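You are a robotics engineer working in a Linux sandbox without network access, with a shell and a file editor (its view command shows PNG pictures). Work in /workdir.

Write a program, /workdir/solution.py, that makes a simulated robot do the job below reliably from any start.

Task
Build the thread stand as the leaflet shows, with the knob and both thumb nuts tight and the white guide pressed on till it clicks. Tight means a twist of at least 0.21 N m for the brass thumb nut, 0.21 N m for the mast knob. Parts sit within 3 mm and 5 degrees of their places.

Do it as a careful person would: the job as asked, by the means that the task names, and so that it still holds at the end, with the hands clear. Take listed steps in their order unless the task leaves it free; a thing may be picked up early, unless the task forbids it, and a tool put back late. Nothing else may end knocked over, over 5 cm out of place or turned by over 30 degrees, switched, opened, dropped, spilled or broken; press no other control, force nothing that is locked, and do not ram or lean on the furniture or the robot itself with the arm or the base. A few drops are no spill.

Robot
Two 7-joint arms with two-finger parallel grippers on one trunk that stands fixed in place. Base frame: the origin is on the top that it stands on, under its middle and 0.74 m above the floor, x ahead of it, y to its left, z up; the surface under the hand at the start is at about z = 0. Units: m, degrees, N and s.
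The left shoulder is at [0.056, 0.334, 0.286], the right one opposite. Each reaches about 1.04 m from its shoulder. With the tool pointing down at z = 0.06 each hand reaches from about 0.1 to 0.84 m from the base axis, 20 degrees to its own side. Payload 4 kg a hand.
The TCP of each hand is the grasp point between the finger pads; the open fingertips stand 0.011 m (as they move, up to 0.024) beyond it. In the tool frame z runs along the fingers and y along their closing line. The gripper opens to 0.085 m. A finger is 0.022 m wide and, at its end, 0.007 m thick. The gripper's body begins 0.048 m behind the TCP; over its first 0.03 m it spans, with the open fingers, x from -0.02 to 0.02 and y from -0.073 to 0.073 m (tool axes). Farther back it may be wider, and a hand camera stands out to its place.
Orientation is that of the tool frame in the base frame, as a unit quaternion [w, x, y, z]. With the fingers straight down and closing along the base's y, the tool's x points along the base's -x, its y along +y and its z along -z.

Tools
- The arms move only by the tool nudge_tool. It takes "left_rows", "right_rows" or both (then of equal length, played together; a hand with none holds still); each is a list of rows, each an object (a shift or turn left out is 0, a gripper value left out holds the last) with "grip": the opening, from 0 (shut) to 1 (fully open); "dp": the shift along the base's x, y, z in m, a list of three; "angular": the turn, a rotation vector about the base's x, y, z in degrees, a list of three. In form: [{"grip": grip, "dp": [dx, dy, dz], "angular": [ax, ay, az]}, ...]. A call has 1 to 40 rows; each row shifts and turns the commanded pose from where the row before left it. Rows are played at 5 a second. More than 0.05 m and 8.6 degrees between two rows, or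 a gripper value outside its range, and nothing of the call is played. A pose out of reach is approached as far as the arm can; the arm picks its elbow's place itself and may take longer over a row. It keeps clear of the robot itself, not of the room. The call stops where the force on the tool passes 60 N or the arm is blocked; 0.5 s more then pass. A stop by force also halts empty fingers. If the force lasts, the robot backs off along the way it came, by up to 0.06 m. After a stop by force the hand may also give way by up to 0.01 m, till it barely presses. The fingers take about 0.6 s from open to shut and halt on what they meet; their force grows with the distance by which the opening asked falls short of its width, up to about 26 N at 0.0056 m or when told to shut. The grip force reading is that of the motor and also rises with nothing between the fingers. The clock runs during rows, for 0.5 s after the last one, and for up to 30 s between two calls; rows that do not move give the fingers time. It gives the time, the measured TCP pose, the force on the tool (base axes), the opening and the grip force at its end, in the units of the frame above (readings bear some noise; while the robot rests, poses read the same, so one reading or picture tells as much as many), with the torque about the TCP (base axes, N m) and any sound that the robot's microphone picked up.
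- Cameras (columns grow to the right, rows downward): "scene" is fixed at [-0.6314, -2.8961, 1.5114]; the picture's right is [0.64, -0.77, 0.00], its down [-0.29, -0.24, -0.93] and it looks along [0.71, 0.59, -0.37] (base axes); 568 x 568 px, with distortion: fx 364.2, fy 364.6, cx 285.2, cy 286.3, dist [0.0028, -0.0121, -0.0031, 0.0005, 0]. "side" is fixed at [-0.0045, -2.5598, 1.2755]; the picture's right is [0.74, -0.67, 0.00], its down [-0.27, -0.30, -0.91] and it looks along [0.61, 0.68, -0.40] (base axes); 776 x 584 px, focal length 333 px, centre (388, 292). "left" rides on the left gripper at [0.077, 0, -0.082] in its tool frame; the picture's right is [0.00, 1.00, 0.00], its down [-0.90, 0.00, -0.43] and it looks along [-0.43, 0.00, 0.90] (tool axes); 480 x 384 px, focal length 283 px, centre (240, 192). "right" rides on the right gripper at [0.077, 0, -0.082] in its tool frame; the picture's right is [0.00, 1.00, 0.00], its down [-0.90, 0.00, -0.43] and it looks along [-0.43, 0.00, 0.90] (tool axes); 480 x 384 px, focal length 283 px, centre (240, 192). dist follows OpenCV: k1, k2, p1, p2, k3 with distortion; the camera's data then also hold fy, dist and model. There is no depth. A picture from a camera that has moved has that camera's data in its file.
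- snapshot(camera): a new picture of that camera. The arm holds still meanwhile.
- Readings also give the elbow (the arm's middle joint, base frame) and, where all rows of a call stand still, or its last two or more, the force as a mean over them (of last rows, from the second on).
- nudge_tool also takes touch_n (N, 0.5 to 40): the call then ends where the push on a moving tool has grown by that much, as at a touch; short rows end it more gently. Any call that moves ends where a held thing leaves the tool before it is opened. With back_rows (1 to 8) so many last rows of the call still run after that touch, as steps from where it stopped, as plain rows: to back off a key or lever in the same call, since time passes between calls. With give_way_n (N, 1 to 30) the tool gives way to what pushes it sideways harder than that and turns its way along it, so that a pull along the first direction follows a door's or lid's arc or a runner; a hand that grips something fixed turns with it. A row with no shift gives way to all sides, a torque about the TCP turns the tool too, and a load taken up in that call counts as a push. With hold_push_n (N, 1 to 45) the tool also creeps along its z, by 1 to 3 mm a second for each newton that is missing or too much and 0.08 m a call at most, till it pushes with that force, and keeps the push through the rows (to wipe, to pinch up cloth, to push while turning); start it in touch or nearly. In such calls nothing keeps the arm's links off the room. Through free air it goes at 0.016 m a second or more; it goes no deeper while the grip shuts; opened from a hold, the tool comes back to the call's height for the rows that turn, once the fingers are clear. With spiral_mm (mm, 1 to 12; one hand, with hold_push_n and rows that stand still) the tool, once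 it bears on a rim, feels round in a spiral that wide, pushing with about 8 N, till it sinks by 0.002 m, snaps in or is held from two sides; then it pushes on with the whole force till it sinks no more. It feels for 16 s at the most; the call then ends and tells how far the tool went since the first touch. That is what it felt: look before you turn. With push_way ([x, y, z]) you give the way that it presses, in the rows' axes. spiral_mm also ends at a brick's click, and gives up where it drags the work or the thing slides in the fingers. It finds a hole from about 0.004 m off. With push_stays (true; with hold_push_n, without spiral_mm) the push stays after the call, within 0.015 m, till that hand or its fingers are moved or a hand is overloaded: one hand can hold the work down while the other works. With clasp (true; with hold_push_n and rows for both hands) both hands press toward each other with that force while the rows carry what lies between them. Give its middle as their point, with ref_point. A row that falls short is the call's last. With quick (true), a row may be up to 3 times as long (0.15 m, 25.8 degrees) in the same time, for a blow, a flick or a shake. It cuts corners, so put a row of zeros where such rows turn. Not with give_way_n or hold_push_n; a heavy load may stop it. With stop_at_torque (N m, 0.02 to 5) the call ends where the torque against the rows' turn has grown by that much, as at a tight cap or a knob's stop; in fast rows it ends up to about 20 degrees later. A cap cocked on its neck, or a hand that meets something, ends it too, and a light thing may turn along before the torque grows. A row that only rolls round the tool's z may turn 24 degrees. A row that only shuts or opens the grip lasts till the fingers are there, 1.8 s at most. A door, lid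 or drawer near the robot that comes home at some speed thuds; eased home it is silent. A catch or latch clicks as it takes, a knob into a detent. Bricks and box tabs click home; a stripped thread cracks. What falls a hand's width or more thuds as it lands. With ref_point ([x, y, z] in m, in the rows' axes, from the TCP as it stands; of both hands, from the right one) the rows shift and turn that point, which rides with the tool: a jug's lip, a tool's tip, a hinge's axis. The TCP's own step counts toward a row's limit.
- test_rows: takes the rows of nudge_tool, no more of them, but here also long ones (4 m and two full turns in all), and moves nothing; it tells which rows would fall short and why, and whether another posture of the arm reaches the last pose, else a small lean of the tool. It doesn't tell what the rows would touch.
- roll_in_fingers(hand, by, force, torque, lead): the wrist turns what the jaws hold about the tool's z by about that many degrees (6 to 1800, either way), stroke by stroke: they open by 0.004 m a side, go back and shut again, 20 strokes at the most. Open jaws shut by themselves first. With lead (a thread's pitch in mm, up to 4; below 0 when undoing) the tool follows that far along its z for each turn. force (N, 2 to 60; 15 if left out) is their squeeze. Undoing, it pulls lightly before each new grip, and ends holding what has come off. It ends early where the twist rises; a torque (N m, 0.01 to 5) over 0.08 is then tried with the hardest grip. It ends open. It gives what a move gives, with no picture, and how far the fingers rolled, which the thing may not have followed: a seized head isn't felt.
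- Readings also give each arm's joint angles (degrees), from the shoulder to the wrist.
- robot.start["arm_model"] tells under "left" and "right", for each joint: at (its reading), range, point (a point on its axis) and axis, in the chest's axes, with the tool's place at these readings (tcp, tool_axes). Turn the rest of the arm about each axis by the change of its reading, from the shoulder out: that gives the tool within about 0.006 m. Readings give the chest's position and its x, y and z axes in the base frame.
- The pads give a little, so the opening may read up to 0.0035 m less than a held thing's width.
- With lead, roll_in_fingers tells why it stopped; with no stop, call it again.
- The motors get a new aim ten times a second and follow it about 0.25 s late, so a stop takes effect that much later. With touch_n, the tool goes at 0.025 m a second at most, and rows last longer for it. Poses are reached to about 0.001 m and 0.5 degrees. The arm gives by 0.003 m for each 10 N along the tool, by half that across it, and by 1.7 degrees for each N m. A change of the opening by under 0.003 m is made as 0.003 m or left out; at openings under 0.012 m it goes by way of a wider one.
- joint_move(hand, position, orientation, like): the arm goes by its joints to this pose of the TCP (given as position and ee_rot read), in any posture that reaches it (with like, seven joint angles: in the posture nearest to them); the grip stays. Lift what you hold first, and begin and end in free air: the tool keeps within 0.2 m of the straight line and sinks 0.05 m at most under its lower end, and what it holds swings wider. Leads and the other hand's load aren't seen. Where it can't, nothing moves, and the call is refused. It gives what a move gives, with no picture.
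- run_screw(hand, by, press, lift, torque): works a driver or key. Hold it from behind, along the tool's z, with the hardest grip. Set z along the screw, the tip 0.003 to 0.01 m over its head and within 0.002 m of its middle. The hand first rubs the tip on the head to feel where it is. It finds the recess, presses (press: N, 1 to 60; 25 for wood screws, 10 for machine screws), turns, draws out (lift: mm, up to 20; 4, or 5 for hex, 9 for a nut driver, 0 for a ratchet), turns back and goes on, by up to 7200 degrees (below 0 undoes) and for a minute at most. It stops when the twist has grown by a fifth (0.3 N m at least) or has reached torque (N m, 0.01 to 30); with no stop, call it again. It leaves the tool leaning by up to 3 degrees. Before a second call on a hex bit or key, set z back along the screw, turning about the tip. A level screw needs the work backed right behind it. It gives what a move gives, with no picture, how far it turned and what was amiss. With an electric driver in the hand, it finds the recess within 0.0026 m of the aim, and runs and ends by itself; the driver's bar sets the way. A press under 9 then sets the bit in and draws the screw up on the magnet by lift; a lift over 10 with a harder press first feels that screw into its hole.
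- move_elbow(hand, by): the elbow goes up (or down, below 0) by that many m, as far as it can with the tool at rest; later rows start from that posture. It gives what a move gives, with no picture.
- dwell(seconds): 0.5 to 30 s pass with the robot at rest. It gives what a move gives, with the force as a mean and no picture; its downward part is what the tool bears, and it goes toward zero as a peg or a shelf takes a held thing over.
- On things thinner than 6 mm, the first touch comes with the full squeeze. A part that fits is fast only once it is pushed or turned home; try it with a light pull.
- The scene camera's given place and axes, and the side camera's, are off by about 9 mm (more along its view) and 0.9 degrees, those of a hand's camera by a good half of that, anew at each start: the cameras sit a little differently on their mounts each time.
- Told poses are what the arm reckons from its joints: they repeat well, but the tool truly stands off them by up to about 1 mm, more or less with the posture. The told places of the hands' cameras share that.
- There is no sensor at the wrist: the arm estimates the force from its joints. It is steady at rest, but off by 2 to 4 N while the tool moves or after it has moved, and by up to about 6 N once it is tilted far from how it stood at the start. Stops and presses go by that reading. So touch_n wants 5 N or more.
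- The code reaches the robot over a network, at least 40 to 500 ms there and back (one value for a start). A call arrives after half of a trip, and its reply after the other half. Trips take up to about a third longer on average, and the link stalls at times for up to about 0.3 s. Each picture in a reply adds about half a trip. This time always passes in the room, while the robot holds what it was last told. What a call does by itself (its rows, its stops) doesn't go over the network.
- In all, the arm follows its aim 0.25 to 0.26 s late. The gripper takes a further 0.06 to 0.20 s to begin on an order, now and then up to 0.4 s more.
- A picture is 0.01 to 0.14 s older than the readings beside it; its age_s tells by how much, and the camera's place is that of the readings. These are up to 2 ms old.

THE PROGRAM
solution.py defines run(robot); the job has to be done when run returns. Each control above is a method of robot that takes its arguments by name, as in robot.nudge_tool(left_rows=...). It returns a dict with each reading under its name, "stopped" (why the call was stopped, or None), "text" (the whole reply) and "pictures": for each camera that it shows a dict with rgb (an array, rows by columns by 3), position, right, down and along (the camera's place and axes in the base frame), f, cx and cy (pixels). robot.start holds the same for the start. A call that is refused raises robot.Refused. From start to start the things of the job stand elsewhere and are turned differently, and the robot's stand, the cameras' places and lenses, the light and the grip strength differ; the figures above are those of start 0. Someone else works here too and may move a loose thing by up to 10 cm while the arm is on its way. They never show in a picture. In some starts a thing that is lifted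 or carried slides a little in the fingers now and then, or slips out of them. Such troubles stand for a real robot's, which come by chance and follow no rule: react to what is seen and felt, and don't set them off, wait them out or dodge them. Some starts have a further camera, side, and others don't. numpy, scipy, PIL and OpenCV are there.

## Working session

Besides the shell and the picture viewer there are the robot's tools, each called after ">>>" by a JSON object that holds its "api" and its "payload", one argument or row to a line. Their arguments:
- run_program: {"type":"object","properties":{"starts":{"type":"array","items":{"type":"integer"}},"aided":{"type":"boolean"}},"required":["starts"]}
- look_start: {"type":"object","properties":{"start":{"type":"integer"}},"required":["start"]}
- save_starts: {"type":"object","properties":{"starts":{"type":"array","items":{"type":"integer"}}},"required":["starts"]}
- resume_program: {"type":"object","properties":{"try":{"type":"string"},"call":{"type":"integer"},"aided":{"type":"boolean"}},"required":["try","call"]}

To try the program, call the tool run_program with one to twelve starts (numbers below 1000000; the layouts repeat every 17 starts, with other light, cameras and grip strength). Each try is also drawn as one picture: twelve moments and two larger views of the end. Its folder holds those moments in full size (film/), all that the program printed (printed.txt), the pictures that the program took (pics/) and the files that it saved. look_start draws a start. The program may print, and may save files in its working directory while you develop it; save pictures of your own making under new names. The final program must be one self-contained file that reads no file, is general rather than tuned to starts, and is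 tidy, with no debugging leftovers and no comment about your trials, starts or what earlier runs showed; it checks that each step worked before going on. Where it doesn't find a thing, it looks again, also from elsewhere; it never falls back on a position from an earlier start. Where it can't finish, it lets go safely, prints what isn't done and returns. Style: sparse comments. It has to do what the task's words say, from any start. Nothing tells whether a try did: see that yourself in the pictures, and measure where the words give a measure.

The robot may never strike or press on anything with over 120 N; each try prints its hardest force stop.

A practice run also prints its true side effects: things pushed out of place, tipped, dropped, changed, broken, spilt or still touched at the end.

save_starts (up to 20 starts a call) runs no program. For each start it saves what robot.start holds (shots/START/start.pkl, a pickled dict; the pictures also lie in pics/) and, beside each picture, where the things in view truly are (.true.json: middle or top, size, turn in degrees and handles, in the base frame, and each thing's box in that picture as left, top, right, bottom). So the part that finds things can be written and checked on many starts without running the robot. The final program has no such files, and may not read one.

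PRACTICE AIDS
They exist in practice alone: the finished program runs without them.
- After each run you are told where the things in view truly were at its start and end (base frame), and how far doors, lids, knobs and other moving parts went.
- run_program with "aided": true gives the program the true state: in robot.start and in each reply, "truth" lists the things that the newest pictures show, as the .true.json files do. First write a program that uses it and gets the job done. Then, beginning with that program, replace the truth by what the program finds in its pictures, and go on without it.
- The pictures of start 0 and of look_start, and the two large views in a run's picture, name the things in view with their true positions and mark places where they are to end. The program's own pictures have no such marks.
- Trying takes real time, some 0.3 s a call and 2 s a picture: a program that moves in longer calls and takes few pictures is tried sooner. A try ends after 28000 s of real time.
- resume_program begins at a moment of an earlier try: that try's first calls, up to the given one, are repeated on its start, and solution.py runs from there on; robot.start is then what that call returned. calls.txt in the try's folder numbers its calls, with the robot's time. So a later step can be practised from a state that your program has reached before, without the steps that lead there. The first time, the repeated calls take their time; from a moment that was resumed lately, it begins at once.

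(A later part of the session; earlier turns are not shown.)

```bash
cd /workdir && cat src/f_bench.py src/g_space.py src/h_plan.py
```

```text
# ---------------------------------------------------------------- the bench

SURE = 0.5


def hunt(views, shade, half, rest, seed, spans, steps, inset):
    """Where a rectangle (posed as rest on seed) stands out most in shade; seed is shifted and turned on the bench."""
    t = np.linspace(-0.9, 0.9, 10)
    sides = [(np.c_[t, s + 0 * t, 0 * t], s * EY) for s in (-1, 1)] + [(np.c_[s + 0 * t, t, 0 * t], s * EX) for s in (-1, 1)]
    border = rest([np.vstack([P * [*half, 0] + d * inset * out for P, out in sides]) for d in (-1, 1)])
    ticks = [np.arange(-span, span + step / 2, step) for span, step in zip(spans, steps)]
    shifts = grid(ticks[0], ticks[1], [0]) @ seed.R.T
    maps = [np.where(v.free, shade(cv2.blur(v.rgb.astype(np.float32) + 8, (3, 3))), np.nan) for v in views]
    best = (-1, seed)
    for yaw in ticks[2]:
        pose = Pose(seed.p, turn(EZ, yaw) @ seed.R)
        P = pose(border) + shifts[:, None, None]
        contrast = np.array([-np.diff(v.pick(m, v.project(P)), axis=1)[:, 0] for v, m in zip(views, maps)])
        scores = (np.nansum(contrast.clip(-1, 1), 0) / np.isfinite(contrast).sum(0).clip(1)).mean(1)
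        if scores.max() > best[0]:
            best = scores.max(), pose.shifted(shifts[scores.argmax()])
    return best


def find_plate(views, seed, span):
    def green(rgb):
        return (2.5 * np.log(rgb[..., 1] / rgb[..., 0])).clip(-0.4, 0.6)
    half, rest = PLATE.half[:2], at(0, 0, 12)
    _, pose = hunt(views, green, half, rest, seed, (span, span, 90), (0.01, 0.01, 6), 0.011)
    score, pose = hunt(views, green, half, rest, pose, (0.012, 0.012, 6), (0.002, 0.002, 1), 0.005)
    return pose if score > 0.4 else None


def find_leaflet(views, board):
    def pale(rgb):
        return 2.5 * np.log(rgb[..., 2])
    half, rest = (0.21, 0.151), Pose((0, 0.0755, 0.131 - BOARD_TOP), turn(EX, 60))
    seed = board * at(0, 160, 0)
    _, pose = hunt(views, pale, half, rest, seed, (0.2, 0.05, 8), (0.008, 0.005, 2), 0.007)
    score, pose = hunt(views, pale, half, rest, pose, (0.01, 0.008, 1.5), (0.002, 0.002, 0.5), 0.004)
    return pose * rest if score > 0.2 else None


def calibrate(arm, views, plate):
    """Finds how the camera truly sits on the hand, together with the plate's pose."""
    sigma = np.r_[[0.008] * 3, np.radians([0.8] * 3), 0.02, 0.02, 0.1]
    total = np.zeros(9)
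    for reach in (14, 8, 4, 2, 1.5, 1.5):
        rows = []
        for view in views:
            P, gain, r, weight = view.match(BARE_PLATE, plate, reach)
            lens = view.camera
            rows.append((np.c_[-gain @ lens.R, -np.cross(P - lens.p, gain) @ lens.R,
                               gain[:, :2], np.cross(P - plate.p, gain)[:, 2]], r, weight))
        J, r, weight = map(np.concatenate, zip(*rows))
        x = robust_step(J, r, weight, reach / 3, total, sigma)
        total += x
        arm.mount = arm.mount * Pose(x[:3], cv2.Rodrigues(x[3:6])[0])
        for view in views:
            view.remount()
        plate = Pose(plate.p + [*x[6:8], 0], turn(EZ, np.degrees(x[8])) @ plate.R)
    for view in views:
        view.mask_fingers()
    return plate, np.mean(abs(r - J @ x) < 0.8)


def wood_colour(views, board):
    P = board(grid(np.r_[-38:-12, 13:39] / 100, np.arange(-15, 12, 2) / 100, [0]))
    return np.median(np.vstack([v.pick(v.colour, v.project(P[v.sees(P)])) for v in views]), 0)


def likeness(kind, pose, views, others):
    """How well edges and colour bear out the pose: 1 at best."""
    total, weights = 0, 0.05
    for view in views:
        _, uv, n, share = view.outline(kind.shape, pose, others)
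        if share > 0.3:
            weight = (share * 0.3 / norm(pose.p - view.camera.p)) ** 2
            total += weight * (0.7 * view.agreement(uv, n) + 0.3 * view.cover(kind, pose)[0])
            weights += weight
    return total / weights


def right_way_round(mast, pose, views, others):
    """By how much the edges of a mast's ends fit this pose better than the reverse one, and that other pose."""
    body, margin = mast.solids[1], 0
    reverse = pose * Pose().turned(DOWN, body.mid)
    for view, (sign, way) in itertools.product(views, ((1, pose), (-1, reverse))):
        P, uv, n, _ = view.outline(mast, way, others)
        ends = abs(way.local(P)[:, 2] - body.mid[2]) > body.half[2] + 9 * MM
        if ends.any():
            offset, weight = view.offsets(uv[ends], n[ends], 3, np.eye(3))
            margin += sign * (weight * np.exp(-offset ** 2) - 0.3).sum() / (ends.sum() + 8)
    return margin, reverse


class Bench:
    def __init__(self):
        self.board = Pose((0, 0, BOARD_TOP))
        self.base, self.rack, self.leaflet, self.stools = Thing(BASE), Thing(RACK), Thing(LEAFLET), Thing(STOOLS)
        self.parts = []

    def things(self, *but):
        return [t for t in (self.base, self.rack, self.leaflet, self.stools, *self.parts) if t.pose and t not in but]

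    def floor(self, P):
        """The height of what lies under the points: the mat, the board or the base's plate."""
        u, v, _ = np.moveaxis(self.board.local(P), -1, 0)
        plate = self.base.pose is not None and (abs(self.base.pose.local(P)[..., :2]) < PLATE.half[:2]).all(-1)
        return ((abs(u) < 0.4) & (abs(v + 0.02) < 0.14)) * BOARD_TOP + plate * 13 * MM

    def settled(self, shape, pose):
        """The pose, raised or lowered till the shape rests on what is under it."""
        P = pose(shape.skin[::3])
        return pose.up(-(P[:, 2] - self.floor(P)).min())

    def rocked(self, kind, pose):
        """A part that lies across a step tips till its middle is lowest."""
        across, middle = np.cross(pose.R @ kind.lengthwise, EZ), kind.shape.middle
        poses = [self.settled(kind.shape, pose.turned(turn(across, pitch), pose(middle))) for pitch in range(-12, 13)]
        return min(poses, key=lambda pose: pose(middle)[2])

    def refine(self, kind, pose, views, others, leaning):
        """Fits a loose part to the views; unless it is leaning, it keeps its tilt."""
        upward = pose.R.T @ EZ
        for reach in (4, 3, 2, 1.5):
            seed = pose if leaning else pose.turned(swing(pose.R @ upward, EZ), pose(kind.shape.middle))
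            pose = fit(kind.shape, self.settled(kind.shape, seed), views, (10, 10, 0.6 if leaning else 0.2),
                       (8, 8, 15) if leaning else (0.7, 0.7, 15), reaches=[reach], others=others, start=pose)
        return pose

    def laid(self, kind, R, view, pixel):
        """The part, turned by R and at rest, with its middle at pixel."""
        height = 0.03
        for _ in range(2):
            pose = self.settled(kind.shape, Pose(view.at_height(pixel, height) - R @ kind.shape.middle, R))
            height = pose(kind.shape.middle)[2]
        return pose

    def propped(self, point, radius, others):
        """Whether a step or another thing is near enough for a part to lean on."""
        step = np.ptp(self.floor(point + radius * grid((-1, 0, 1), (-1, 0, 1), [0]) @ self.board.R.T)) > 0
        return bool(step or any(norm(other.pose(other.shape.skin[::3]) - point).min() < radius for other in others))

    def guesses(self, kind, view, spot, yaw, others):
        """The resting poses in which a part best explains the patch of its colour at spot."""
        best = []
        propped = self.propped(view.at_height(spot, BOARD_TOP + kind.shape.middle[2]), kind.shape.radius + 6 * MM, others)
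        for tilt in (*kind.rests, *kind.leans * propped):
            found = []
            for R in kind.attitudes(tilt, yaw):
                pixel = spot if kind.turns else spot + view.cover(kind, self.laid(kind, R, view, spot), 0.4)[1]
                pose = self.laid(kind, R, view, pixel)
                filled = view.cover(kind, pose)[0]
                if filled > 0.25 or kind.turns:
                    edges, shift = view.slide(kind.shape, pose, others, 0.25)
                    found.append((edges + filled, self.laid(kind, R, view, pixel + shift), tilt in kind.leans))
            found.sort(key=lambda f: -f[0])
            best += found[:1] + [f for f in found if angle(f[1].z, found[0][1].z) > 90][:1]
        best += [(score, self.rocked(kind, pose), True) for score, pose, _ in best if propped and (kind.turns or abs(pose.z[2]) < 0.2)]
        return [f[1:] for f in best if f[0] > 0.6 * max(b[0] for b in best)]

    def search(self, kind, views, others):
        """Parts of this kind that the views show apart from the others, the surest first."""
        found = []
        cluster = grid((-1, 0, 1), (-1, 0, 1), [0]) * kind.width / 3
        for view in views:
            for spot, yaw in (view.bars if kind.turns else view.spots)(kind, view.free_of(self.leaflet))[:12]:
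                point = view.at_height(spot, BOARD_TOP + kind.shape.middle[2])
                u, v, _ = self.board.local(point)
                known = others + [thing for thing in found if thing.score > SURE]
                on_bench = -0.56 < u < 0.49 and -0.31 < v < 0.4 and norm(point[:2]) > 0.09
                if on_bench and view.sees(point + cluster, known).mean() > 0.6:
                    fits = [self.judged(kind, *guess, view, views, others) for guess in self.guesses(kind, view, spot, yaw, others)]
                    found += sorted(fits, key=lambda f: -f.score)[:1]
        return sorted(found, key=lambda f: -f.score)

    def judged(self, kind, pose, leaning, view, views, others):
        thing = Thing(kind, pose, leaning)
        near = [v for v in views if v is not view and v.sees(thing.middle[None], others)[0]]
        thing.views = [view] + sorted(near, key=lambda v: norm(v.camera.p - pose.p))[:3]
        thing.pose = self.refine(kind, pose, thing.views, others, leaning)
        if kind.turns == 4:
            margin, reverse = right_way_round(kind.shape, thing.pose, thing.views, others)
            thing.pose = thing.pose if margin > 0 else reverse
        core = thing.pose(0.7 * kind.shape.skin[::7] + 0.3 * kind.shape.middle)
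        overlap = max(other.shape.inside(other.pose.local(core)).mean() for other in others)
        toppling = not leaning and thing.pose(kind.shape.hull)[:, 2].min() > self.floor(thing.middle) + 5 * MM
        thing.score = likeness(kind, thing.pose, thing.views, others) - 0.03 * leaning - 0.08 * toppling - 2 * overlap
        return thing

    def revisit(self, haunt, view, others):
        """What the view shows of a part at a place where it is thought to be."""
        if not haunt.racked:
            return self.judged(haunt.kind, haunt.pose, haunt.leaning, view, [], others)
        pose = fit(haunt.shape, haunt.pose, [view], (1.5, 1.5, 0.3), 2 if haunt.leaning else (0.7, 0.7, 2), others=others)
        thing = Thing(haunt.kind, pose, haunt.leaning, True)
        thing.score = likeness(haunt.kind, pose, [view], others) + (-0.05 if haunt.leaning else 0.1)
        return thing

    def examine(self, thing, view):
        """The ways in which a part may lie, given a near view of its place; the likeliest first."""
        kind, others = thing.kind, self.things(thing)
        yaw = bearing(thing.pose.R @ kind.lengthwise) if kind.turns else None
        guesses = [(thing.pose, thing.leaning)] + self.guesses(kind, view, view.project(thing.middle), yaw, others)
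        fits = [self.judged(kind, *guess, view, [], others) for guess in guesses]
        best = max(fits, key=lambda f: f.score)
        if best.score > 0.35 and norm((best.middle - thing.middle)[:2]) < 5 * MM:
            fits = [self.judged(kind, f.pose, f.leaning, view, thing.views, others) for f in fits]
        return sorted(fits, key=lambda f: -f.score)


# ---------------------------------------------------------------- room to move

def beads(a, b, radius):
    return np.linspace([*a, radius], [*b, radius], 2 + int(norm(np.subtract(a, b)) / 0.025))


def leg(a, b, step):
    return np.linspace(a, b, 2 + int(abs(b - a).max() / step))[1:]


def hand_boxes(width, opening=None):
    return Boxes(fingers(width, opening or width) + HAND_BODY)


class Space:
    """What one arm has to keep clear of, with the other arm at other_pose."""

    def __init__(self, bench, arm, other, other_pose, *but):
        self.bench, self.arm = bench, arm
        tool, elbow, wrist = other.frames(other.posture(other_pose))
        self.points = np.vstack([np.zeros(3)] + [t.pose(t.shape.skin) for t in bench.things(*but)])
        cells, self.cell_of = np.unique(np.round(self.points / 0.03), axis=0, return_inverse=True)
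        self.cells, self.cell_of = cells * 0.03, self.cell_of.ravel()
        self.robot = np.vstack([beads((0, 0, 0), (0, 0, 1), 0.03), beads((-0.04, 0, 0.05), (0.04, 0, 0.05), 0.05),
                                beads(other.shoulder * [1, 1, 0], other.shoulder, 0.055), beads(other.shoulder, elbow, 0.07),
                                beads(elbow, wrist, 0.07), beads(wrist, tool.p, 0.1)])
        tall = self.cells[self.cells[:, 2] > 0.1]
        self.tall = np.vstack([self.robot, np.c_[tall, np.full(len(tall), 0.015)]])
        self.foot = beads(arm.shoulder * [1, 1, 0], arm.shoulder, 0.052)

    def gap(self, frame, boxes, balls):
        corners = frame(boxes.corners)
        least = min((corners[..., 2] - self.bench.floor(corners)).min() + 2 * MM,
                    (boxes.gaps(frame.local(balls[:, :3])) - balls[:, 3]).min(), 0.02)
        near = ((self.cells > corners.min((0, 1)) - 0.035) & (self.cells < corners.max((0, 1)) + 0.035)).all(1)
        if least > 0 and near.any():
            near[near] = boxes.gaps(frame.local(self.cells[near])) < least + 0.026
            least = boxes.gaps(frame.local(self.points[near[self.cell_of]])).min(initial=least)
        return least

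    def room(self, q, hand, load=None):
        """The least distance from the arm in posture q, and from its load, to anything else; 2 cm at most."""
        tool, elbow, wrist = self.arm.frames(q)
        balls = np.vstack([self.robot, self.foot, beads(self.arm.shoulder, elbow, 0.05)])
        least = self.gap(tool, hand, balls)
        for a, b in ((self.arm.shoulder, elbow), (elbow, wrist)) if least > 0 else ():
            P = self.tall[:, :3] - a
            along = (P @ (b - a) / norm(b - a) ** 2).clip(0, 1)
            least = min(least, (norm(P - along[:, None] * (b - a)) - self.tall[:, 3]).min() - 0.05)
        if load:
            least = min(least, self.gap(tool * load[0], load[1], balls))
        return least

    def allows(self, pose, hand, margin, load=None):
        return self.arm.reaches(pose) and self.room(self.arm.posture(pose), hand, load) >= margin

    def lifted(self, q, height):
        tool, _, wrist = self.arm.frames(q)
        rise = max(0, height - tool.p[2])
        out, z = (wrist - self.arm.shoulder) * [1, 1, 0], wrist[2] + rise - self.arm.shoulder[2]
        excess = max(0, norm(out) - np.sqrt(max(0.01, 0.72 ** 2 - z * z)))
        new = self.arm.posture(tool.shifted(rise * EZ - excess * unit(out)))
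        return (q + wrap(new - q)).clip(np.minimum(q, LIMITS[:, 0]), np.maximum(q, LIMITS[:, 1]))

    def route(self, first, goal, hand, load=None, lowest=0):
        """Poses that lead from posture first to goal, over or round whatever is in the way; None if there are none."""
        last = self.arm.posture(goal)
        ends = [(self.arm.frames(q)[0].p, min(self.room(q, hand, load), 0.004) - MM) for q in (first, last)]

        def free(a, b, flare=0.03):
            path = leg(a, b, 2.4)
            for k in sorted(range(len(path)), key=lambda k: -(k & -k)):
                p = self.arm.frames(path[k])[0].p
                if self.room(path[k], hand, load) < min(0.016, *[gap + flare * norm(p - end) for end, gap in ends]):
                    return False
            return True

        lowest = max(lowest, min(p[2] for p, _ in ends))
        heights = [lowest] + [h for h in (0.1, 0.13, 0.16, 0.2, 0.24, 0.29, 0.35, 0.42, 0.5) if h > lowest]
        arches = [[first, self.lifted(first, h), self.lifted(last, h), last] for h in heights]
        stops = next((a for flare in (0.25, 0.03) for a in arches if all(free(a[k], a[k + 1], flare) for k in (1, 0, 2))), None)
        stops = stops or self.detour(arches, free)
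        if not stops:
            return None
        path = np.vstack([[first] * 6, *[leg(a, b, 1.2) for a, b in zip(stops, stops[1:])], [last] * 6])
        poses = [self.arm.frames(path[k:k + 7].mean(0))[0] for k in range(len(path) - 6)]
        rows = poses[:1]
        for pose, following in zip(poses[1:], poses[2:]):
            if norm(following.p - rows[-1].p) > 0.045 or following.degrees_to(rows[-1]) > 8.3:
                rows.append(pose)
        return rows[1:] + [goal]

    def detour(self, arches, free):
        """Grows a tree of postures from either end till the two meet, and cuts the corners of that way."""
        first, last, random = arches[0][0], arches[0][3], np.random.default_rng(0)
        trees = [[[end]] + [[end, a[k]] for a in arches if free(end, a[k])] for end, k in ((first, 1), (last, 2))]

        def nearest(tree, q):
            return min(tree, key=lambda path: norm((path[-1] - q) * [3, 3, 2, 1, 1.5, 0.3]))

        for k in range(3000):
            aim = (first + random.uniform(-0.2, 1.2) * (last - first) + random.normal(0, 30, 6)).clip(*LIMITS.T)
            path = nearest(trees[k % 2], aim)
            q = path[-1] + (aim - path[-1]) * min(1, random.uniform(4, 25) / abs(aim - path[-1]).max())
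            u, v, z = self.bench.board.local(self.arm.frames(q)[0].p)
            if -0.7 < u < 0.5 and -0.45 < v < 0.35 and z < 0.5 and free(path[-1], q):
                trees[k % 2].append(path + [q])
                rest = nearest(trees[1 - k % 2], q)
                if free(q, rest[-1]):
                    way, stops = (path + [q] + rest[::-1])[::-1 if k % 2 else 1], [0]
                    while stops[-1] < len(way) - 1:
                        ahead = range(len(way) - 1, stops[-1] + 1, -1)
                        stops.append(next((j for j in ahead if free(way[stops[-1]], way[j], 0.25)), stops[-1] + 1))
                    return [way[j] for j in stops]

    def vantages(self, target, distance, heading=None, slant=0):
        """Poses from which the camera sees target over the fingers, the handiest first."""
        now, found = self.arm.present_posture(), []
        for yaw, tilt in grid(np.arange(0, 360, 15), (0, 15, 30, 45, -15, -30)):
            R = turn(EZ, yaw + (heading or 0)) @ DOWN @ turn(EY, tilt)
            pose = Pose(target - R @ (LENS.p + distance * turn(EY, -15) @ EZ), R)
            if self.arm.reaches(pose) and pose.p[0] > 0.03:
                effort = abs(self.arm.posture(pose) - now).max() if heading is None else 2 * abs(wrap(yaw))
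                found.append((effort + 2 * abs(tilt - slant), pose))
        for _, pose in sorted(found, key=lambda f: f[0]):
            if self.allows(pose, hand_boxes(FULL_OPENING), 0.018):
                yield pose


# ---------------------------------------------------------------- grasps

# Where on a finger's pad a part may be held, the best first: mm across the finger and back from its tip.
PAD_POINTS = [(0, 10), (0, 7), (0, 4.5), (5, 6), (-5, 6), (0, 3), (7, 4), (-7, 4), (8, 3), (-8, 3), (0, 1.4)]
HOVER = 0.014
ROOMY, TIGHT = 3 * MM, 1 * MM  # room round the hand as it takes a part


class Grasp:
    """A way to hold a part where it is so wide: the tool, turned by R in the part's frame, has that spot on its pads."""

    def __init__(self, kind, spot, wide, R, across, depth):
        self.tilt, tip = round(angle(R[:, 2], -EZ)), fingertip(wide)
        self.tool = Pose(spot - R @ [across * MM, 0, tip - depth * MM], R)
        x, y, z = self.tool.local(kind.shape.skin).T
        self.width = 2 * abs(y[(abs(x) < 11.5 * MM) & (z < tip + 0.5 * MM)]).max(initial=0)
        self.opening, self.loose = min(FULL_OPENING, self.width + 14 * MM), self.width + 9 * MM
        self.back = max(0.045, tip - z.min() + 0.02)
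        self.taking, self.letting_go = hand_boxes(self.width, self.opening), hand_boxes(self.width, self.loose)
        self.mishaps = 0
        self.sound = abs(self.width - wide) < 3.5 * MM and hand_boxes(self.width + 2 * MM).gaps(np.c_[x, y, z]).min() > 0

    def snug(self):
        grasp = copy.copy(self)
        grasp.opening, grasp.taking = self.loose, self.letting_go
        return grasp

    def moved_to(self, tool):
        grasp = copy.copy(self)
        grasp.tool = tool
        return grasp


@functools.cache
def grasps(kind):
    """All sound grasps of a kind with their costs, the best first; a short part that lies may be taken by its ends."""
    shape, options = kind.shape, []
    spots = [(8 * k, height * EZ) for k, height in enumerate(kind.holds)]
    spots += [(30, spots[0][1] + x * EX) for x in (-0.04, 0.04) if kind is GUIDE_ARM]
    for (cost, spot), tilt in itertools.product(spots, range(-135, 136, 15)):
        wide = np.ptp(shape.skin[abs(shape.skin[:, 2] - spot[2]) < 2 * MM, 1])
        options += [(cost + 0.3 * abs(tilt) + 3 * k, Grasp(kind, spot, wide, DOWN @ turn(EY, tilt), *point))
                    for k, point in enumerate(PAD_POINTS) if tilt or not point[0]]
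    for k, side in itertools.product(range(3), (-90, 90)) if kind.rolls and shape.height < 0.06 else ():
        options.append((45 + 3 * k, Grasp(kind, shape.middle, shape.height, turn(EX, side) @ DOWN, *PAD_POINTS[k])))
    return sorted((option for option in options if option[1].sound), key=lambda option: option[0])


def pinches(kind, pose):
    """Grasps of a part as it lies, from all sides; the fingers may turn it as they close."""
    shape, options = kind.shape, []
    reach = int(np.ptp(shape.skin @ kind.lengthwise) / 0.05)
    for k, yaw, slope in grid(range(-reach, reach + 1), range(0, 360, 15), (0, -20, 20, -40, 40)):
        R = pose.R.T @ turn(EZ, yaw + bearing(pose.R @ kind.lengthwise)) @ DOWN @ turn(EY, slope)
        spot, skew = shape.middle + 0.022 * k * kind.lengthwise, abs(wrap(angle(R[:, 1], kind.lengthwise), 90))
        options += [(skew + 8 * abs(k) + 3 * n, Grasp(kind, spot, Grasp(kind, spot, kind.width, R, *point).width, R, *point))
                    for n, point in enumerate(PAD_POINTS[:8]) if abs(R[:, 1] @ kind.lengthwise) * shape.radius < 0.035]
    return sorted((option for option in options if option[1].sound), key=lambda option: option[0])


class Goal:
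    """Where a part is to go: its pose, the height at which it meets its post, and how far it may be let fall."""

    def __init__(self, shape, pose, entry=None):
        self.pose, self.final = pose, entry is not None
        self.rise = entry - pose.p[2] if self.final else 0.01
        slack = self.rise - np.clip(0.6 * shape.height, 0.012, 0.025) if self.final else 0.004 + 0.004 * (pose.z[2] < 0.7)
        self.drops = [drop * MM for drop in (0.5, 3, 7, 12) if drop * MM < max(MM, slack)]

    def haunts(self, kind):
        """Where a part that got away here may be: down on its place, or caught at the post's top, upright or cocked."""
        top = self.pose.up(self.rise)
        cocked = [top.up(-3 * MM).turned(turn(turn(EZ, side) @ EX, tilt), top.p)
                  for tilt in (8, 16, 24, 32) for side in np.arange(0, 360, 360 / tilt)]
        return [Thing(kind, pose, pose in cocked, True) for pose in (self.pose, top, *cocked)]


def spins(kind, pose):
    """The poses in which the part looks the same."""
    if kind.turns:
        return [pose * at(0, 0, 0, yaw) for yaw in np.arange(0, 360, 360 / kind.turns)]
    tilt = angle(pose.z, EZ)
    R = turn(EZ, bearing(pose.z)) @ turn(EY, tilt) if tilt > 5 else swing(EZ, pose.z)
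    return [Pose(pose.p, R @ turn(EZ, yaw)) for yaw in np.arange(0, 360, 10)]


def easiest(space, poses, grasp, hand, clearance, rise, posture, spare=0):
    """Of the part's poses, the one that leaves the hand most room, also upward and backward, for least turning."""
    arm, options = space.arm, []
    for pose in poses:
        tool = pose * grasp.tool
        slope = angle(tool.z, -EZ)
        if slope < 70 and abs(tool.R[2, 1]) < 0.7 and arm.reaches(tool):
            q = arm.posture(tool)
            strain = (8 - np.minimum(q - LIMITS[:, 0], LIMITS[:, 1] - q)).clip(0).sum()
            strain += 0.2 * max(0, spare + q[5] - LIMITS[5, 1])
            options.append((0.3 * slope + 0.04 * abs(q - posture).max() + strain, q, pose, tool))
    best = np.inf, None, None
    for effort, q, pose, tool in sorted(options, key=lambda option: option[0]):
        if effort >= best[0]:
            break
        room = space.room(q, hand)
        cost = effort + 2.5 * max(0, 10 - room / MM)
        ways = (share * way for way in (-grasp.back * tool.z, rise * EZ) for share in (1, 0.6, 0.3))
        if room >= clearance and cost < best[0] and all(space.allows(tool.shifted(d), hand, clearance) for d in ways):
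            best = cost, pose, q
    return best


def release_for(space, kind, grasp, goal, posture):
    """The cost of bringing a held part to goal, and the part's pose as it is let go."""
    best = np.inf, None
    for drop in goal.drops:
        if 1.5 * drop / MM < best[0]:
            cost, pose, _ = easiest(space, spins(kind, goal.pose.up(drop)), grasp, grasp.letting_go, MM,
                                    goal.rise + HOVER - drop, posture, 300 * (kind.screwed and goal.final))
            best = min(best, (cost + 1.5 * drop / MM, pose), key=lambda option: option[0])
    return best


class Plan:
    def __init__(self, cost, arm, grasp, pick, goal):
        self.cost, self.arm, self.grasp, self.pick, self.goal = cost, arm, grasp, pick, goal
        self.standoff = pick.shifted(-grasp.back * pick.z)


def plan_move(spaces, kind, pose, goal, steepest=135, clearance=ROOMY, choice=None):
    """The easiest way for one of the arms to take a part from pose to goal; None if there is none."""
    best, poses = None, [pose] if choice else spins(kind, pose)
    if kind is SPRING and not choice:
        poses += spins(kind, pose * Pose().turned(DOWN, kind.shape.middle))
    for cost, grasp in choice or grasps(kind):
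        if best and cost > best.cost - 15:
            break
        if goal.final and grasp.tilt > steepest * (not kind.screwed) or abs(angle(goal.pose.z, EZ) - grasp.tilt) > 65:
            continue
        cost += 10 * grasp.mishaps
        grasp = grasp if clearance >= ROOMY else grasp.snug()
        for space in spaces:
            taking, spun, q = easiest(space, poses, grasp, grasp.taking, clearance, 0.03, space.arm.present_posture())
            total = cost + taking + release_for(space, kind, grasp, goal, q)[0] if spun else np.inf
            total += 4 * (space is not spaces[0])
            if total < (best.cost if best else np.inf):
                best = Plan(total, space.arm, grasp, spun * grasp.tool, goal)
    return best


def resting_places(bench, thing, tilt):
    """Level places with room round them where a part may be put down at this tilt, the best first."""
    shape, board = thing.shape, bench.board
    cells = grid(np.arange(-40, 41), np.arange(-30, 21), [0])
    points = np.vstack([t.pose(t.shape.skin[::9]) for t in bench.things(thing)])
    room = np.array([(norm((points - p)[:, :2]) - 0.4 * points[:, 2]).min() for p in board(cells / 100)]).reshape(81, 51)
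    cells = grid(np.arange(-30, 31, 2), np.arange(-22, 11, 2), [0])
    spots, options = board(cells / 100), []
    handy = -0.25 * abs(norm(spots[:, :2]) - 0.5).clip(0.1) - 0.05 * norm(spots - bench.base.pose.p)
    for yaw in np.arange(0, 360, 45) if tilt or thing.kind.turns else [0]:
        R = board.R @ turn(EZ, yaw) @ turn(EY, tilt)
        foot = np.unique(np.round((shape.skin - shape.middle) @ R.T @ board.R * [100, 100, 0]), axis=0).astype(int)
        under = cells[:, None] + foot
        level = np.ptp(bench.floor(board((under + np.sign(foot)) / 100)), axis=1) == 0
        free = room[(under[..., 0] + 40).clip(0, 80), (under[..., 1] + 30).clip(0, 50)].min(1)
        merit = free.clip(max=0.04) + handy - 0.01 * unit(spots) @ R[:, 2] + thing.kind.turns * bench.floor(spots).clip(max=0.01)
        merit[~level | (free < 0.008) | (under[..., 1].min(1) < -23)] = -1
        for _ in range(2):
            k = merit.argmax()
            options += [(merit[k], Pose(spots[k] - R @ shape.middle, R))] * bool(merit[k] > -1)
            merit[norm(spots - spots[k]) < 0.08] = -1
    return [Goal(shape, bench.settled(shape, pose)) for _, pose in sorted(options, key=lambda option: -option[0])[:8]]


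def plan_aside(spaces, thing, goal, tilts, steepest, clearance):
    """A move to a resting place, at one of these tilts, from which the part can go on toward goal."""
    bench, kind = spaces[0].bench, thing.kind
    for tilt in tilts:
        onward = [goal] + (resting_places(bench, thing, 0)[:1] if tilt > 45 and 0 in kind.asides else [])
        failures = 0
        for rest in resting_places(bench, thing, tilt):
            first = failures < 3 and plan_move(spaces, kind, thing.pose, rest, clearance=clearance)
            failures += not first
            then = rest.pose if tilt > 45 else bench.settled(kind.shape, rest.pose * Pose(R=turn(EY, -tilt)))
            if first and (not goal or any(plan_move(spaces, kind, then, g, steepest) for g in onward[::-1])):
                return first


def plan_rescue(spaces, thing):
    """A move of a hemmed-in part into the open, as it lies."""
    choice = pinches(thing.kind, thing.pose)
    tilt = min(thing.kind.rests, key=lambda rest: abs(rest - angle(thing.pose.z, EZ)))
    plans = (plan_move(spaces, thing.kind, thing.pose, rest, 180, TIGHT, choice)
             for rest in resting_places(spaces[0].bench, thing, tilt)[:4] if norm(rest.pose.p - thing.pose.p) > 0.03)
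    return next(filter(None, plans), None)
```

```bash
cd /workdir && cat src/i_scout.py; cat dev.py
```

```text
# ---------------------------------------------------------------- looking about

PARKED = {'right': Pose((0.38, -0.42, 0.3), turn(EZ, -15) @ DOWN), 'left': Pose((0.46, 0.58, 0.34), turn(EZ, 30) @ DOWN)}

# Looks over the bench: the aim (mm from the base's middle, along the board), the distance and the camera's side.
SURVEY = {'right': [(-120, 40, 420, -90), (-400, 30, 400, -90), (-390, -50, 400, 0), (-130, -90, 400, 90),
                    (0, 0, 270, 90), (0, 0, 270, 0), (0, 0, 270, -90)],
          'left': [(40, 60, 420, -90), (300, 140, 400, -90), (310, -60, 400, -45), (190, -110, 400, 180),
                   (0, 0, 270, 180), (0, 0, 270, -90), (0, 0, 270, 0)]}


class Load:
    """A part in a hand; hold is its pose in the tool's frame."""

    def __init__(self, arm, thing, grasp):
        self.arm, self.thing, self.grasp, self.hold, self.width = arm, thing, grasp, grasp.tool.inv(), arm.width

    def slipped(self):
        return self.arm.width < self.width - max(5 * MM, 0.3 * self.width)


class Scout:
    def __init__(self, robot):
        self.robot, self.bench = robot, Bench()
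        self.arms = {hand: Arm(robot, hand) for hand in PARKED}
        self.views, self.load = [], None

    def other(self, arm):
        return self.arms['left' if arm.hand == 'right' else 'right']

    def space(self, arm, *but):
        other = self.other(arm)
        return Space(self.bench, arm, other, PARKED[other.hand], self.load and self.load.thing, *but)

    def travel(self, arm, goal, opening=None):
        """Moves through free air; long ways lead over the top of any cone, wherever it may stand."""
        other = self.other(arm)
        if goal is not PARKED[arm.hand] and norm(other.aim.p - PARKED[other.hand].p) > 0.02:
            self.travel(other, PARKED[other.hand])
        hand, load, hang = hand_boxes(*sorted((arm.width, opening or arm.width))), None, 0.025
        if self.load and self.load.arm is arm:
            load = self.load.hold, self.load.thing.shape.bounds
            hang = max(hang, -(self.load.hold(self.load.thing.shape.hull) @ goal.R[2]).min())
        lowest = (CONE.height + 0.02 + hang) * (norm((goal.p - arm.aim.p)[:2]) > 0.12)
        rows = self.space(arm).route(arm.present_posture(), goal, hand, load, lowest)
        if rows is None:
            raise Trouble(f'no free way for the {arm.hand} hand')
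        way, stopped = [arm.aim, *rows], arm.play(rows, opening)
        if arm.reckon() > 8 * MM or stopped:
            if load and self.load.slipped():
                raise Trouble(f'the {self.load.thing.kind.name} slipped out')
            arm.retrace(way)
            raise Trouble(f'the {arm.hand} hand fell short: {stopped}')
        if goal is PARKED[arm.hand] and abs(arm.joints[2]) > 60:
            arm.swing_to(goal)

    def look(self, arm):
        if self.load:
            self.load.thing.pose = self.load.arm.pose * self.load.hold
        self.views = self.views[-19:] + [arm.look()]
        return self.views[-1]

    def look_at(self, arm, target, distance, heading=None, slant=0):
        for pose in itertools.islice(self.space(arm).vantages(target, distance, heading, slant), 3):
            with reported():
                self.travel(arm, pose, FULL_OPENING)
                return self.look(arm)

    def wake(self):
        """Lifts both hands and brings the arms into the posture that the routes count on."""
        for arm in self.arms.values():
            arm.line(Pose([*arm.aim.p[:2], max(arm.aim.p[2], 0.36)], arm.aim.R))
        for arm in (self.arms['left'], self.arms['right']):
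            for R in (turn(EZ, yaw) for yaw in (0, 90, -90)):
                if arm.swing_to(Pose(PARKED[arm.hand].up(0.04).p, R @ PARKED[arm.hand].R)):
                    break
            self.travel(arm, PARKED[arm.hand])

    def find_board(self):
        arm = self.arms['right']
        for x, y in ((0.45, 0.08), (0.5, -0.2), (0.4, 0.3), (0.25, 0)):
            view = self.look_at(arm, np.array([x, y, 0]), 0.46, 0)
            plate = view and find_plate([view], Pose((x, y, BOARD_TOP)), 0.25)
            if plate:
                away = np.sign(plate.R[:, 1] @ (self.arms['left'].shoulder - plate.p))
                return Pose(plate.p, plate.R * [away, away, 1])
        raise Trouble('the base is not to be seen')

    def survey(self, arm, spots):
        board = self.bench.board
        views = [self.look_at(arm, board([u * MM, v * MM, 0]), distance * MM, bearing(board.R[:, 0]) + side)
                 for u, v, distance, side in spots]
        return [view for view in views if view]

    def get_bearings(self):
        bench = self.bench
        self.wake()
        bench.base.pose = bench.board = bench.rack.pose = bench.stools.pose = self.find_board()
        bench.leaflet.pose = bench.board * Pose((0, 0.225, 0.122), turn(EX, 60))
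        plates = []
        for arm in self.arms.values():
            views = self.survey(arm, SURVEY[arm.hand])
            plate, share = calibrate(arm, views, find_plate(views[-3:], bench.base.pose, 0.0) or bench.base.pose)
            arm.wood = wood_colour(views, plate)
            plates.append(plate)
        bench.base.pose = bench.board = bench.rack.pose = bench.stools.pose = plates[0].toward(plates[1], 0.5)
        bench.leaflet.pose = find_leaflet(self.views, bench.board) or bench.leaflet.pose


# dev only
import pickle, time, base64, traceback
LOG = open('log.txt', 'w')
STATE = None
HOOK = [None]
_print = print
def log(*a): _print(*a, file=LOG, flush=True)
def print(*a): log('!!', *a); _print(f'[{NOW["n"]}]', *[str(x)[:110] for x in a])
NOW = {'n': 0, 'v': 0, 'b': None, 'last': {}, 't': 0}
def uvz(p):
    b = NOW['b'].bench
    return np.round(b.board.local(p) / MM, 1).tolist()
def r1(x): return np.round(x, 1).tolist()
class Proxy:
    def __init__(s, robot, start):
        s.r, s.start, s.Refused = robot, start, robot.Refused
    def __getattr__(s, name):
        f = getattr(s.r, name)
        def call(**k):
            NOW['n'] += 1
            r = f(**k)
            if name != 'snapshot':
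                h = k.get('hand') or ('left' if 'left_rows' in k else 'right')
                NOW['last'] = {x: y for x, y in r.items() if x not in ('pictures', 'truth', 'text')}; NOW['t'] = r['t']
                o = {x: y for x, y in k.items() if not x.endswith('_rows') and x not in ('position', 'orientation', 'like', 'hand', 'push_way')}
                ex = {x[:14]: str(y)[:150] if x != 'stopped' else y[11:18] + y[y.find(':'):][:60] for x, y in r.items() if y is not None and not (x.startswith(('left_', 'right_', 'chest')) or 'joints allow' in x or x in ('text', 'truth', 'pictures', 't'))}
                log(f"   #{NOW['n']} t{r['t']} {h[0]}{len(k.get(h + '_rows', []))} {uvz(r[h + '_position'])} F{r[h + '_force']} w{r[h + '_gripper_width'] * 1e3:.1f} J3,7 {r[h + '_joint angles'][2]:.0f},{r[h + '_joint angles'][6]:.0f} e{r[h + '_elbow'][2]:.2f}", o or '', ex or '')
            return r
        return call
def dump(b):
    P = lambda p: p and (p.p, p.R)
    return dict(board=P(b.bench.board), base=P(b.bench.base.pose), leaflet=P(b.bench.leaflet.pose),
                parts=[(t.kind.name, P(t.pose), t.leaning, t.racked, P(t.seat), [(P(h.pose), h.leaning, h.racked) for h in t.haunts]) for t in b.bench.parts],
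                built=[b.bench.parts.index(t) for t in b.built], arms={h: (P(a.mount), a.wood, P(a.aim), a.heard) for h, a in b.arms.items()},
                load=b.load and (b.bench.parts.index(b.load.thing), P(b.load.hold), b.load.arm.hand, b.load.width, next((i for i, g in enumerate(grasps(b.load.thing.kind)) if g[1].letting_go is b.load.grasp.letting_go), 0)),
                now={k: v for k, v in NOW.items() if k != 'b'}, start={k: v for k, v in b.robot.start.items() if k in ('arm_model', 'chest position')})
def restore(b, d):
    P = lambda p: p and Pose(*p)
    kinds = {k.name: k for k in LOOSE + [r[0] for r in RACKED]}
    B = b.bench; B.board = B.rack.pose = B.stools.pose = P(d['board']); B.base.pose = P(d['base']); B.leaflet.pose = P(d['leaflet']); B.parts = []
    for n, p, le, ra, se, la in d['parts']:
        t = Thing(kinds[n], P(p), le, ra); t.seat = P(se); t.haunts = [Thing(t.kind, P(a), x, y) for a, x, y in la] if isinstance(la, list) else []; B.parts.append(t)
    b.built = [B.parts[i] for i in d['built']]
    for h, (m, w, aim, heard) in d['arms'].items(): a = b.arms[h]; a.mount, a.wood, a.aim, a.heard = P(m), w, P(aim), heard
    if d['load']:
        i, hold, h, w, g = d['load']; b.load = Load(b.arms[h], B.parts[i], grasps(B.parts[i].kind)[g][1]); b.load.hold, b.load.width = P(hold), w
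_look = Arm.look
def look(self):
    v = _look(self); NOW['v'] += 1; v.number = NOW['v']
    p = self.shot['pictures'][self.hand]
    pickle.dump(dict(p, rgb=cv2.imencode('.png', np.asarray(p['rgb']))[1], hand=self.hand, tcp=(self.pose.p, self.pose.R), width=self.width, mount=(self.mount.p, self.mount.R), cast=self.wood,
                     truth=self.shot.get('truth'), tag=traceback.extract_stack()[-3].name, t=self.reply['t'], joints=self.joints, extra=dump(NOW['b'])), open(f'v{v.number:03d}.pkl', 'wb'))
    log(f'   view {v.number} #{NOW["n"]}', traceback.extract_stack()[-3].name)
    return v
Arm.look = look
def wrapm(cls, name, after):
    f = getattr(cls, name) if cls else globals()[name]
    def g(*a, **k):
        t = time.process_time(); r = f(*a, **k); s = after(r, *a, **k)
        if s: log(f' {name}:', s, f'({time.process_time() - t:.0f}s)' if time.process_time() - t > 2 else '')
        return r
    setattr(cls, name, g) if cls else globals().__setitem__(name, g)
def desc(t): return f'{t.kind.name} ' + (f'{uvz(t.middle)} t{angle(t.pose.z, EZ):.0f} s{t.score:.2f}' if t.pose else 'LOST')
def held_truth(v, hold):
    t = NOW['b'].load.thing; c = (v.tool * hold)(t.shape.middle)
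    return ' '.join(f"true-est {r1(v.tool.R.T @ (o['centre'] - c) / MM)} tilt {o['tilt']}" for o in v.arm.shot.get('truth') or [] if o['name'] == t.kind.name and norm(o['centre'] - c) < 0.025)
def true_of(t, v):
    O = [o for o in v.arm.shot.get('truth') or [] if o['name'] == t.kind.name]
    o = t.pose and O and min(O, key=lambda o: norm(o['centre'] - t.middle))
    return f" | true-est {r1((o['centre'] - t.middle) / MM)} t{o['tilt']}" if o else ''.join(f" | true {uvz(np.array(o['centre']))} t{o['tilt']}" for o in O)
wrapm(Keeper, 'check', lambda r, s, t, v: f'{r} {desc(t)}' + 'L' * bool(t.leaning) + 'R' * bool(t.racked) + true_of(t, v))
wrapm(Keeper, 'watch', lambda r, s, *a: r and [desc(t) for t in s.bench.parts if not t.pose or t.shape is CONE])
wrapm(Keeper, 'take_stock', lambda r, s: [desc(t) for t in s.bench.parts if not t.racked])
wrapm(Keeper, 'seek', lambda r, s, t, *a: desc(t))
wrapm(Handler, 'plan', lambda r, *a: f'{r.arm.hand} cost {r.cost:.0f} tilt {r.grasp.tilt} tool {r1(r.grasp.tool.p / MM)} w {r.grasp.width / MM:.1f} to {uvz(r.goal.pose.p)}' if r else 'none')
wrapm(None, 'plan_rescue', lambda r, *a: f'{r.arm.hand} cost {r.cost:.0f} tilt {r.grasp.tilt} tool {r1(r.grasp.tool.p / MM)} w {r.grasp.width / MM:.1f} to {uvz(r.goal.pose.p)}' if r else 'none')
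wrapm(Handler, 'pinpoint', lambda r, s, t, v: f'{r1((r(t.shape.middle) - t.middle) / MM)} {r.degrees_to(t.pose):.1f}deg like {likeness(t.kind, r, [v], s.bench.things(t)):.2f}')
wrapm(None, 'fit_held', lambda r, sh, h, v: f'{r1((r(h.inv().p)) / MM)} {r1(rotation_vector(r.R @ h.R.T))} e{v.agreement(*v.outline(sh, v.tool * r, held=True)[1:3]):.2f} ' + held_truth(v, r))
wrapm(Builder, 'true_place', lambda r, s, *a: r1(r @ s.bench.board.R / MM))
wrapm(Handler, 'lower', lambda r, s, tool, left: f'left {r / MM:.1f} of {left / MM:.1f}, off {r1((s.load.arm.pose.p - tool.p) @ s.bench.board.R / MM)[:2]}')
wrapm(Builder, 'skew', lambda r, *a: f'{r:.1f}')
wrapm(Screwing, 'tighten', lambda r, s, *a: f'{r} turned {s.turned:.0f} range {s.low:.0f} {s.high:.0f}')
wrapm(Builder, 'seat_in', lambda r, *a: f'{r[0]:.2f} {r[1] / MM:.1f}')
_build_in = Builder.build_in
def build_in(self, kind, *a):
    pickle.dump(dump(self), open(f'state{len(self.built)}.pkl', 'wb'))
    log(f'STEP {len(self.built)} {kind.name} after call {NOW["n"]} t{NOW["t"]} cpu {time.process_time():.0f}')
    if len(self.built) == STOP: raise SystemExit
    _build_in(self, kind, *a)
Builder.build_in = build_in
_init = Builder.__init__
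def init(self, robot):
    start = dict(robot.start)
    if STATE:
        d = pickle.loads(base64.b64decode(STATE)); start = {**d['start'], **d['now']['last']}; NOW.update(d['now'])
    _init(self, Proxy(robot, start)); NOW['b'] = self
    if STATE:
        restore(self, d); self.get_bearings = self.take_stock = lambda: None
Builder.__init__ = init
STOP = None
_run = run
def run(robot):
    try:
        if HOOK[0]: HOOK[0](Builder(robot))
        else: _run(robot)
    except SystemExit: pass
    except Exception: log(traceback.format_exc()); _print('CRASH', traceback.format_exc()[-150:])
    log(f'END t{NOW["t"]} calls {NOW["n"]} views {NOW["v"]} cpu {time.process_time():.0f}')
```

```bash
cd /workdir && cp -r src src_c9 && grep -n -E "^STEP|^!!|^DROP|^END" runs/024_start51/log.txt | cut -c1-130 | head -50
```

```text
39:STEP 0 china guide after call 37 t68.9 cpu 11
52:DROP china guide 6 [-185.4, -83.6, 92.6]
54:!! the china guide slipped out
126:STEP 1 tension disc after call 97 t193.5 cpu 26
147:STEP 2 tension disc after call 110 t211.1 cpu 27
159:DROP tension disc 2 [-204.4, -33.0, 128.8]
161:!! the tension disc slipped out
198:STEP 3 tension disc after call 146 t301.0 cpu 41
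210:DROP tension disc 1 [131.4, -38.1, 74.0]
212:!! the tension disc slipped out
241:STEP 4 tension disc after call 174 t343.7 cpu 47
262:STEP 5 tension spring after call 187 t364.0 cpu 49
275:DROP tension spring 4 [-176.0, -40.4, 137.8]
277:!! the tension spring slipped out
305:STEP 6 tension spring after call 216 t435.6 cpu 71
335:STEP 7 brass thumb nut after call 236 t476.6 cpu 76
348:DROP brass thumb nut 8 [-260.3, -59.4, 135.5]
350:!! the brass thumb nut slipped out
404:STEP 8 brass thumb nut after call 290 t625.2 cpu 78
437:!! the brass thumb nut slipped out
457:!! the brass thumb nut slipped out
510:!! the brass thumb nut has come off
527:!! the brass thumb nut did not come up
543:!! the brass thumb nut did not come up
572:!! the brass thumb nut has come off
589:!! the brass thumb nut slipped out
628:!! the brass thumb nut is not to be made out
664:!! the brass thumb nut is not to be made out
712:!! the brass thumb nut is not to be made out
756:!! the brass thumb nut is not to be made out
757:!! Stopped: the brass thumb nut could not be fitted. Not done: brass thumb nut, cork pad, cork pad, cone holder, cone holder, 
760:END t1184.3 calls 546 views 157 cpu 109
```

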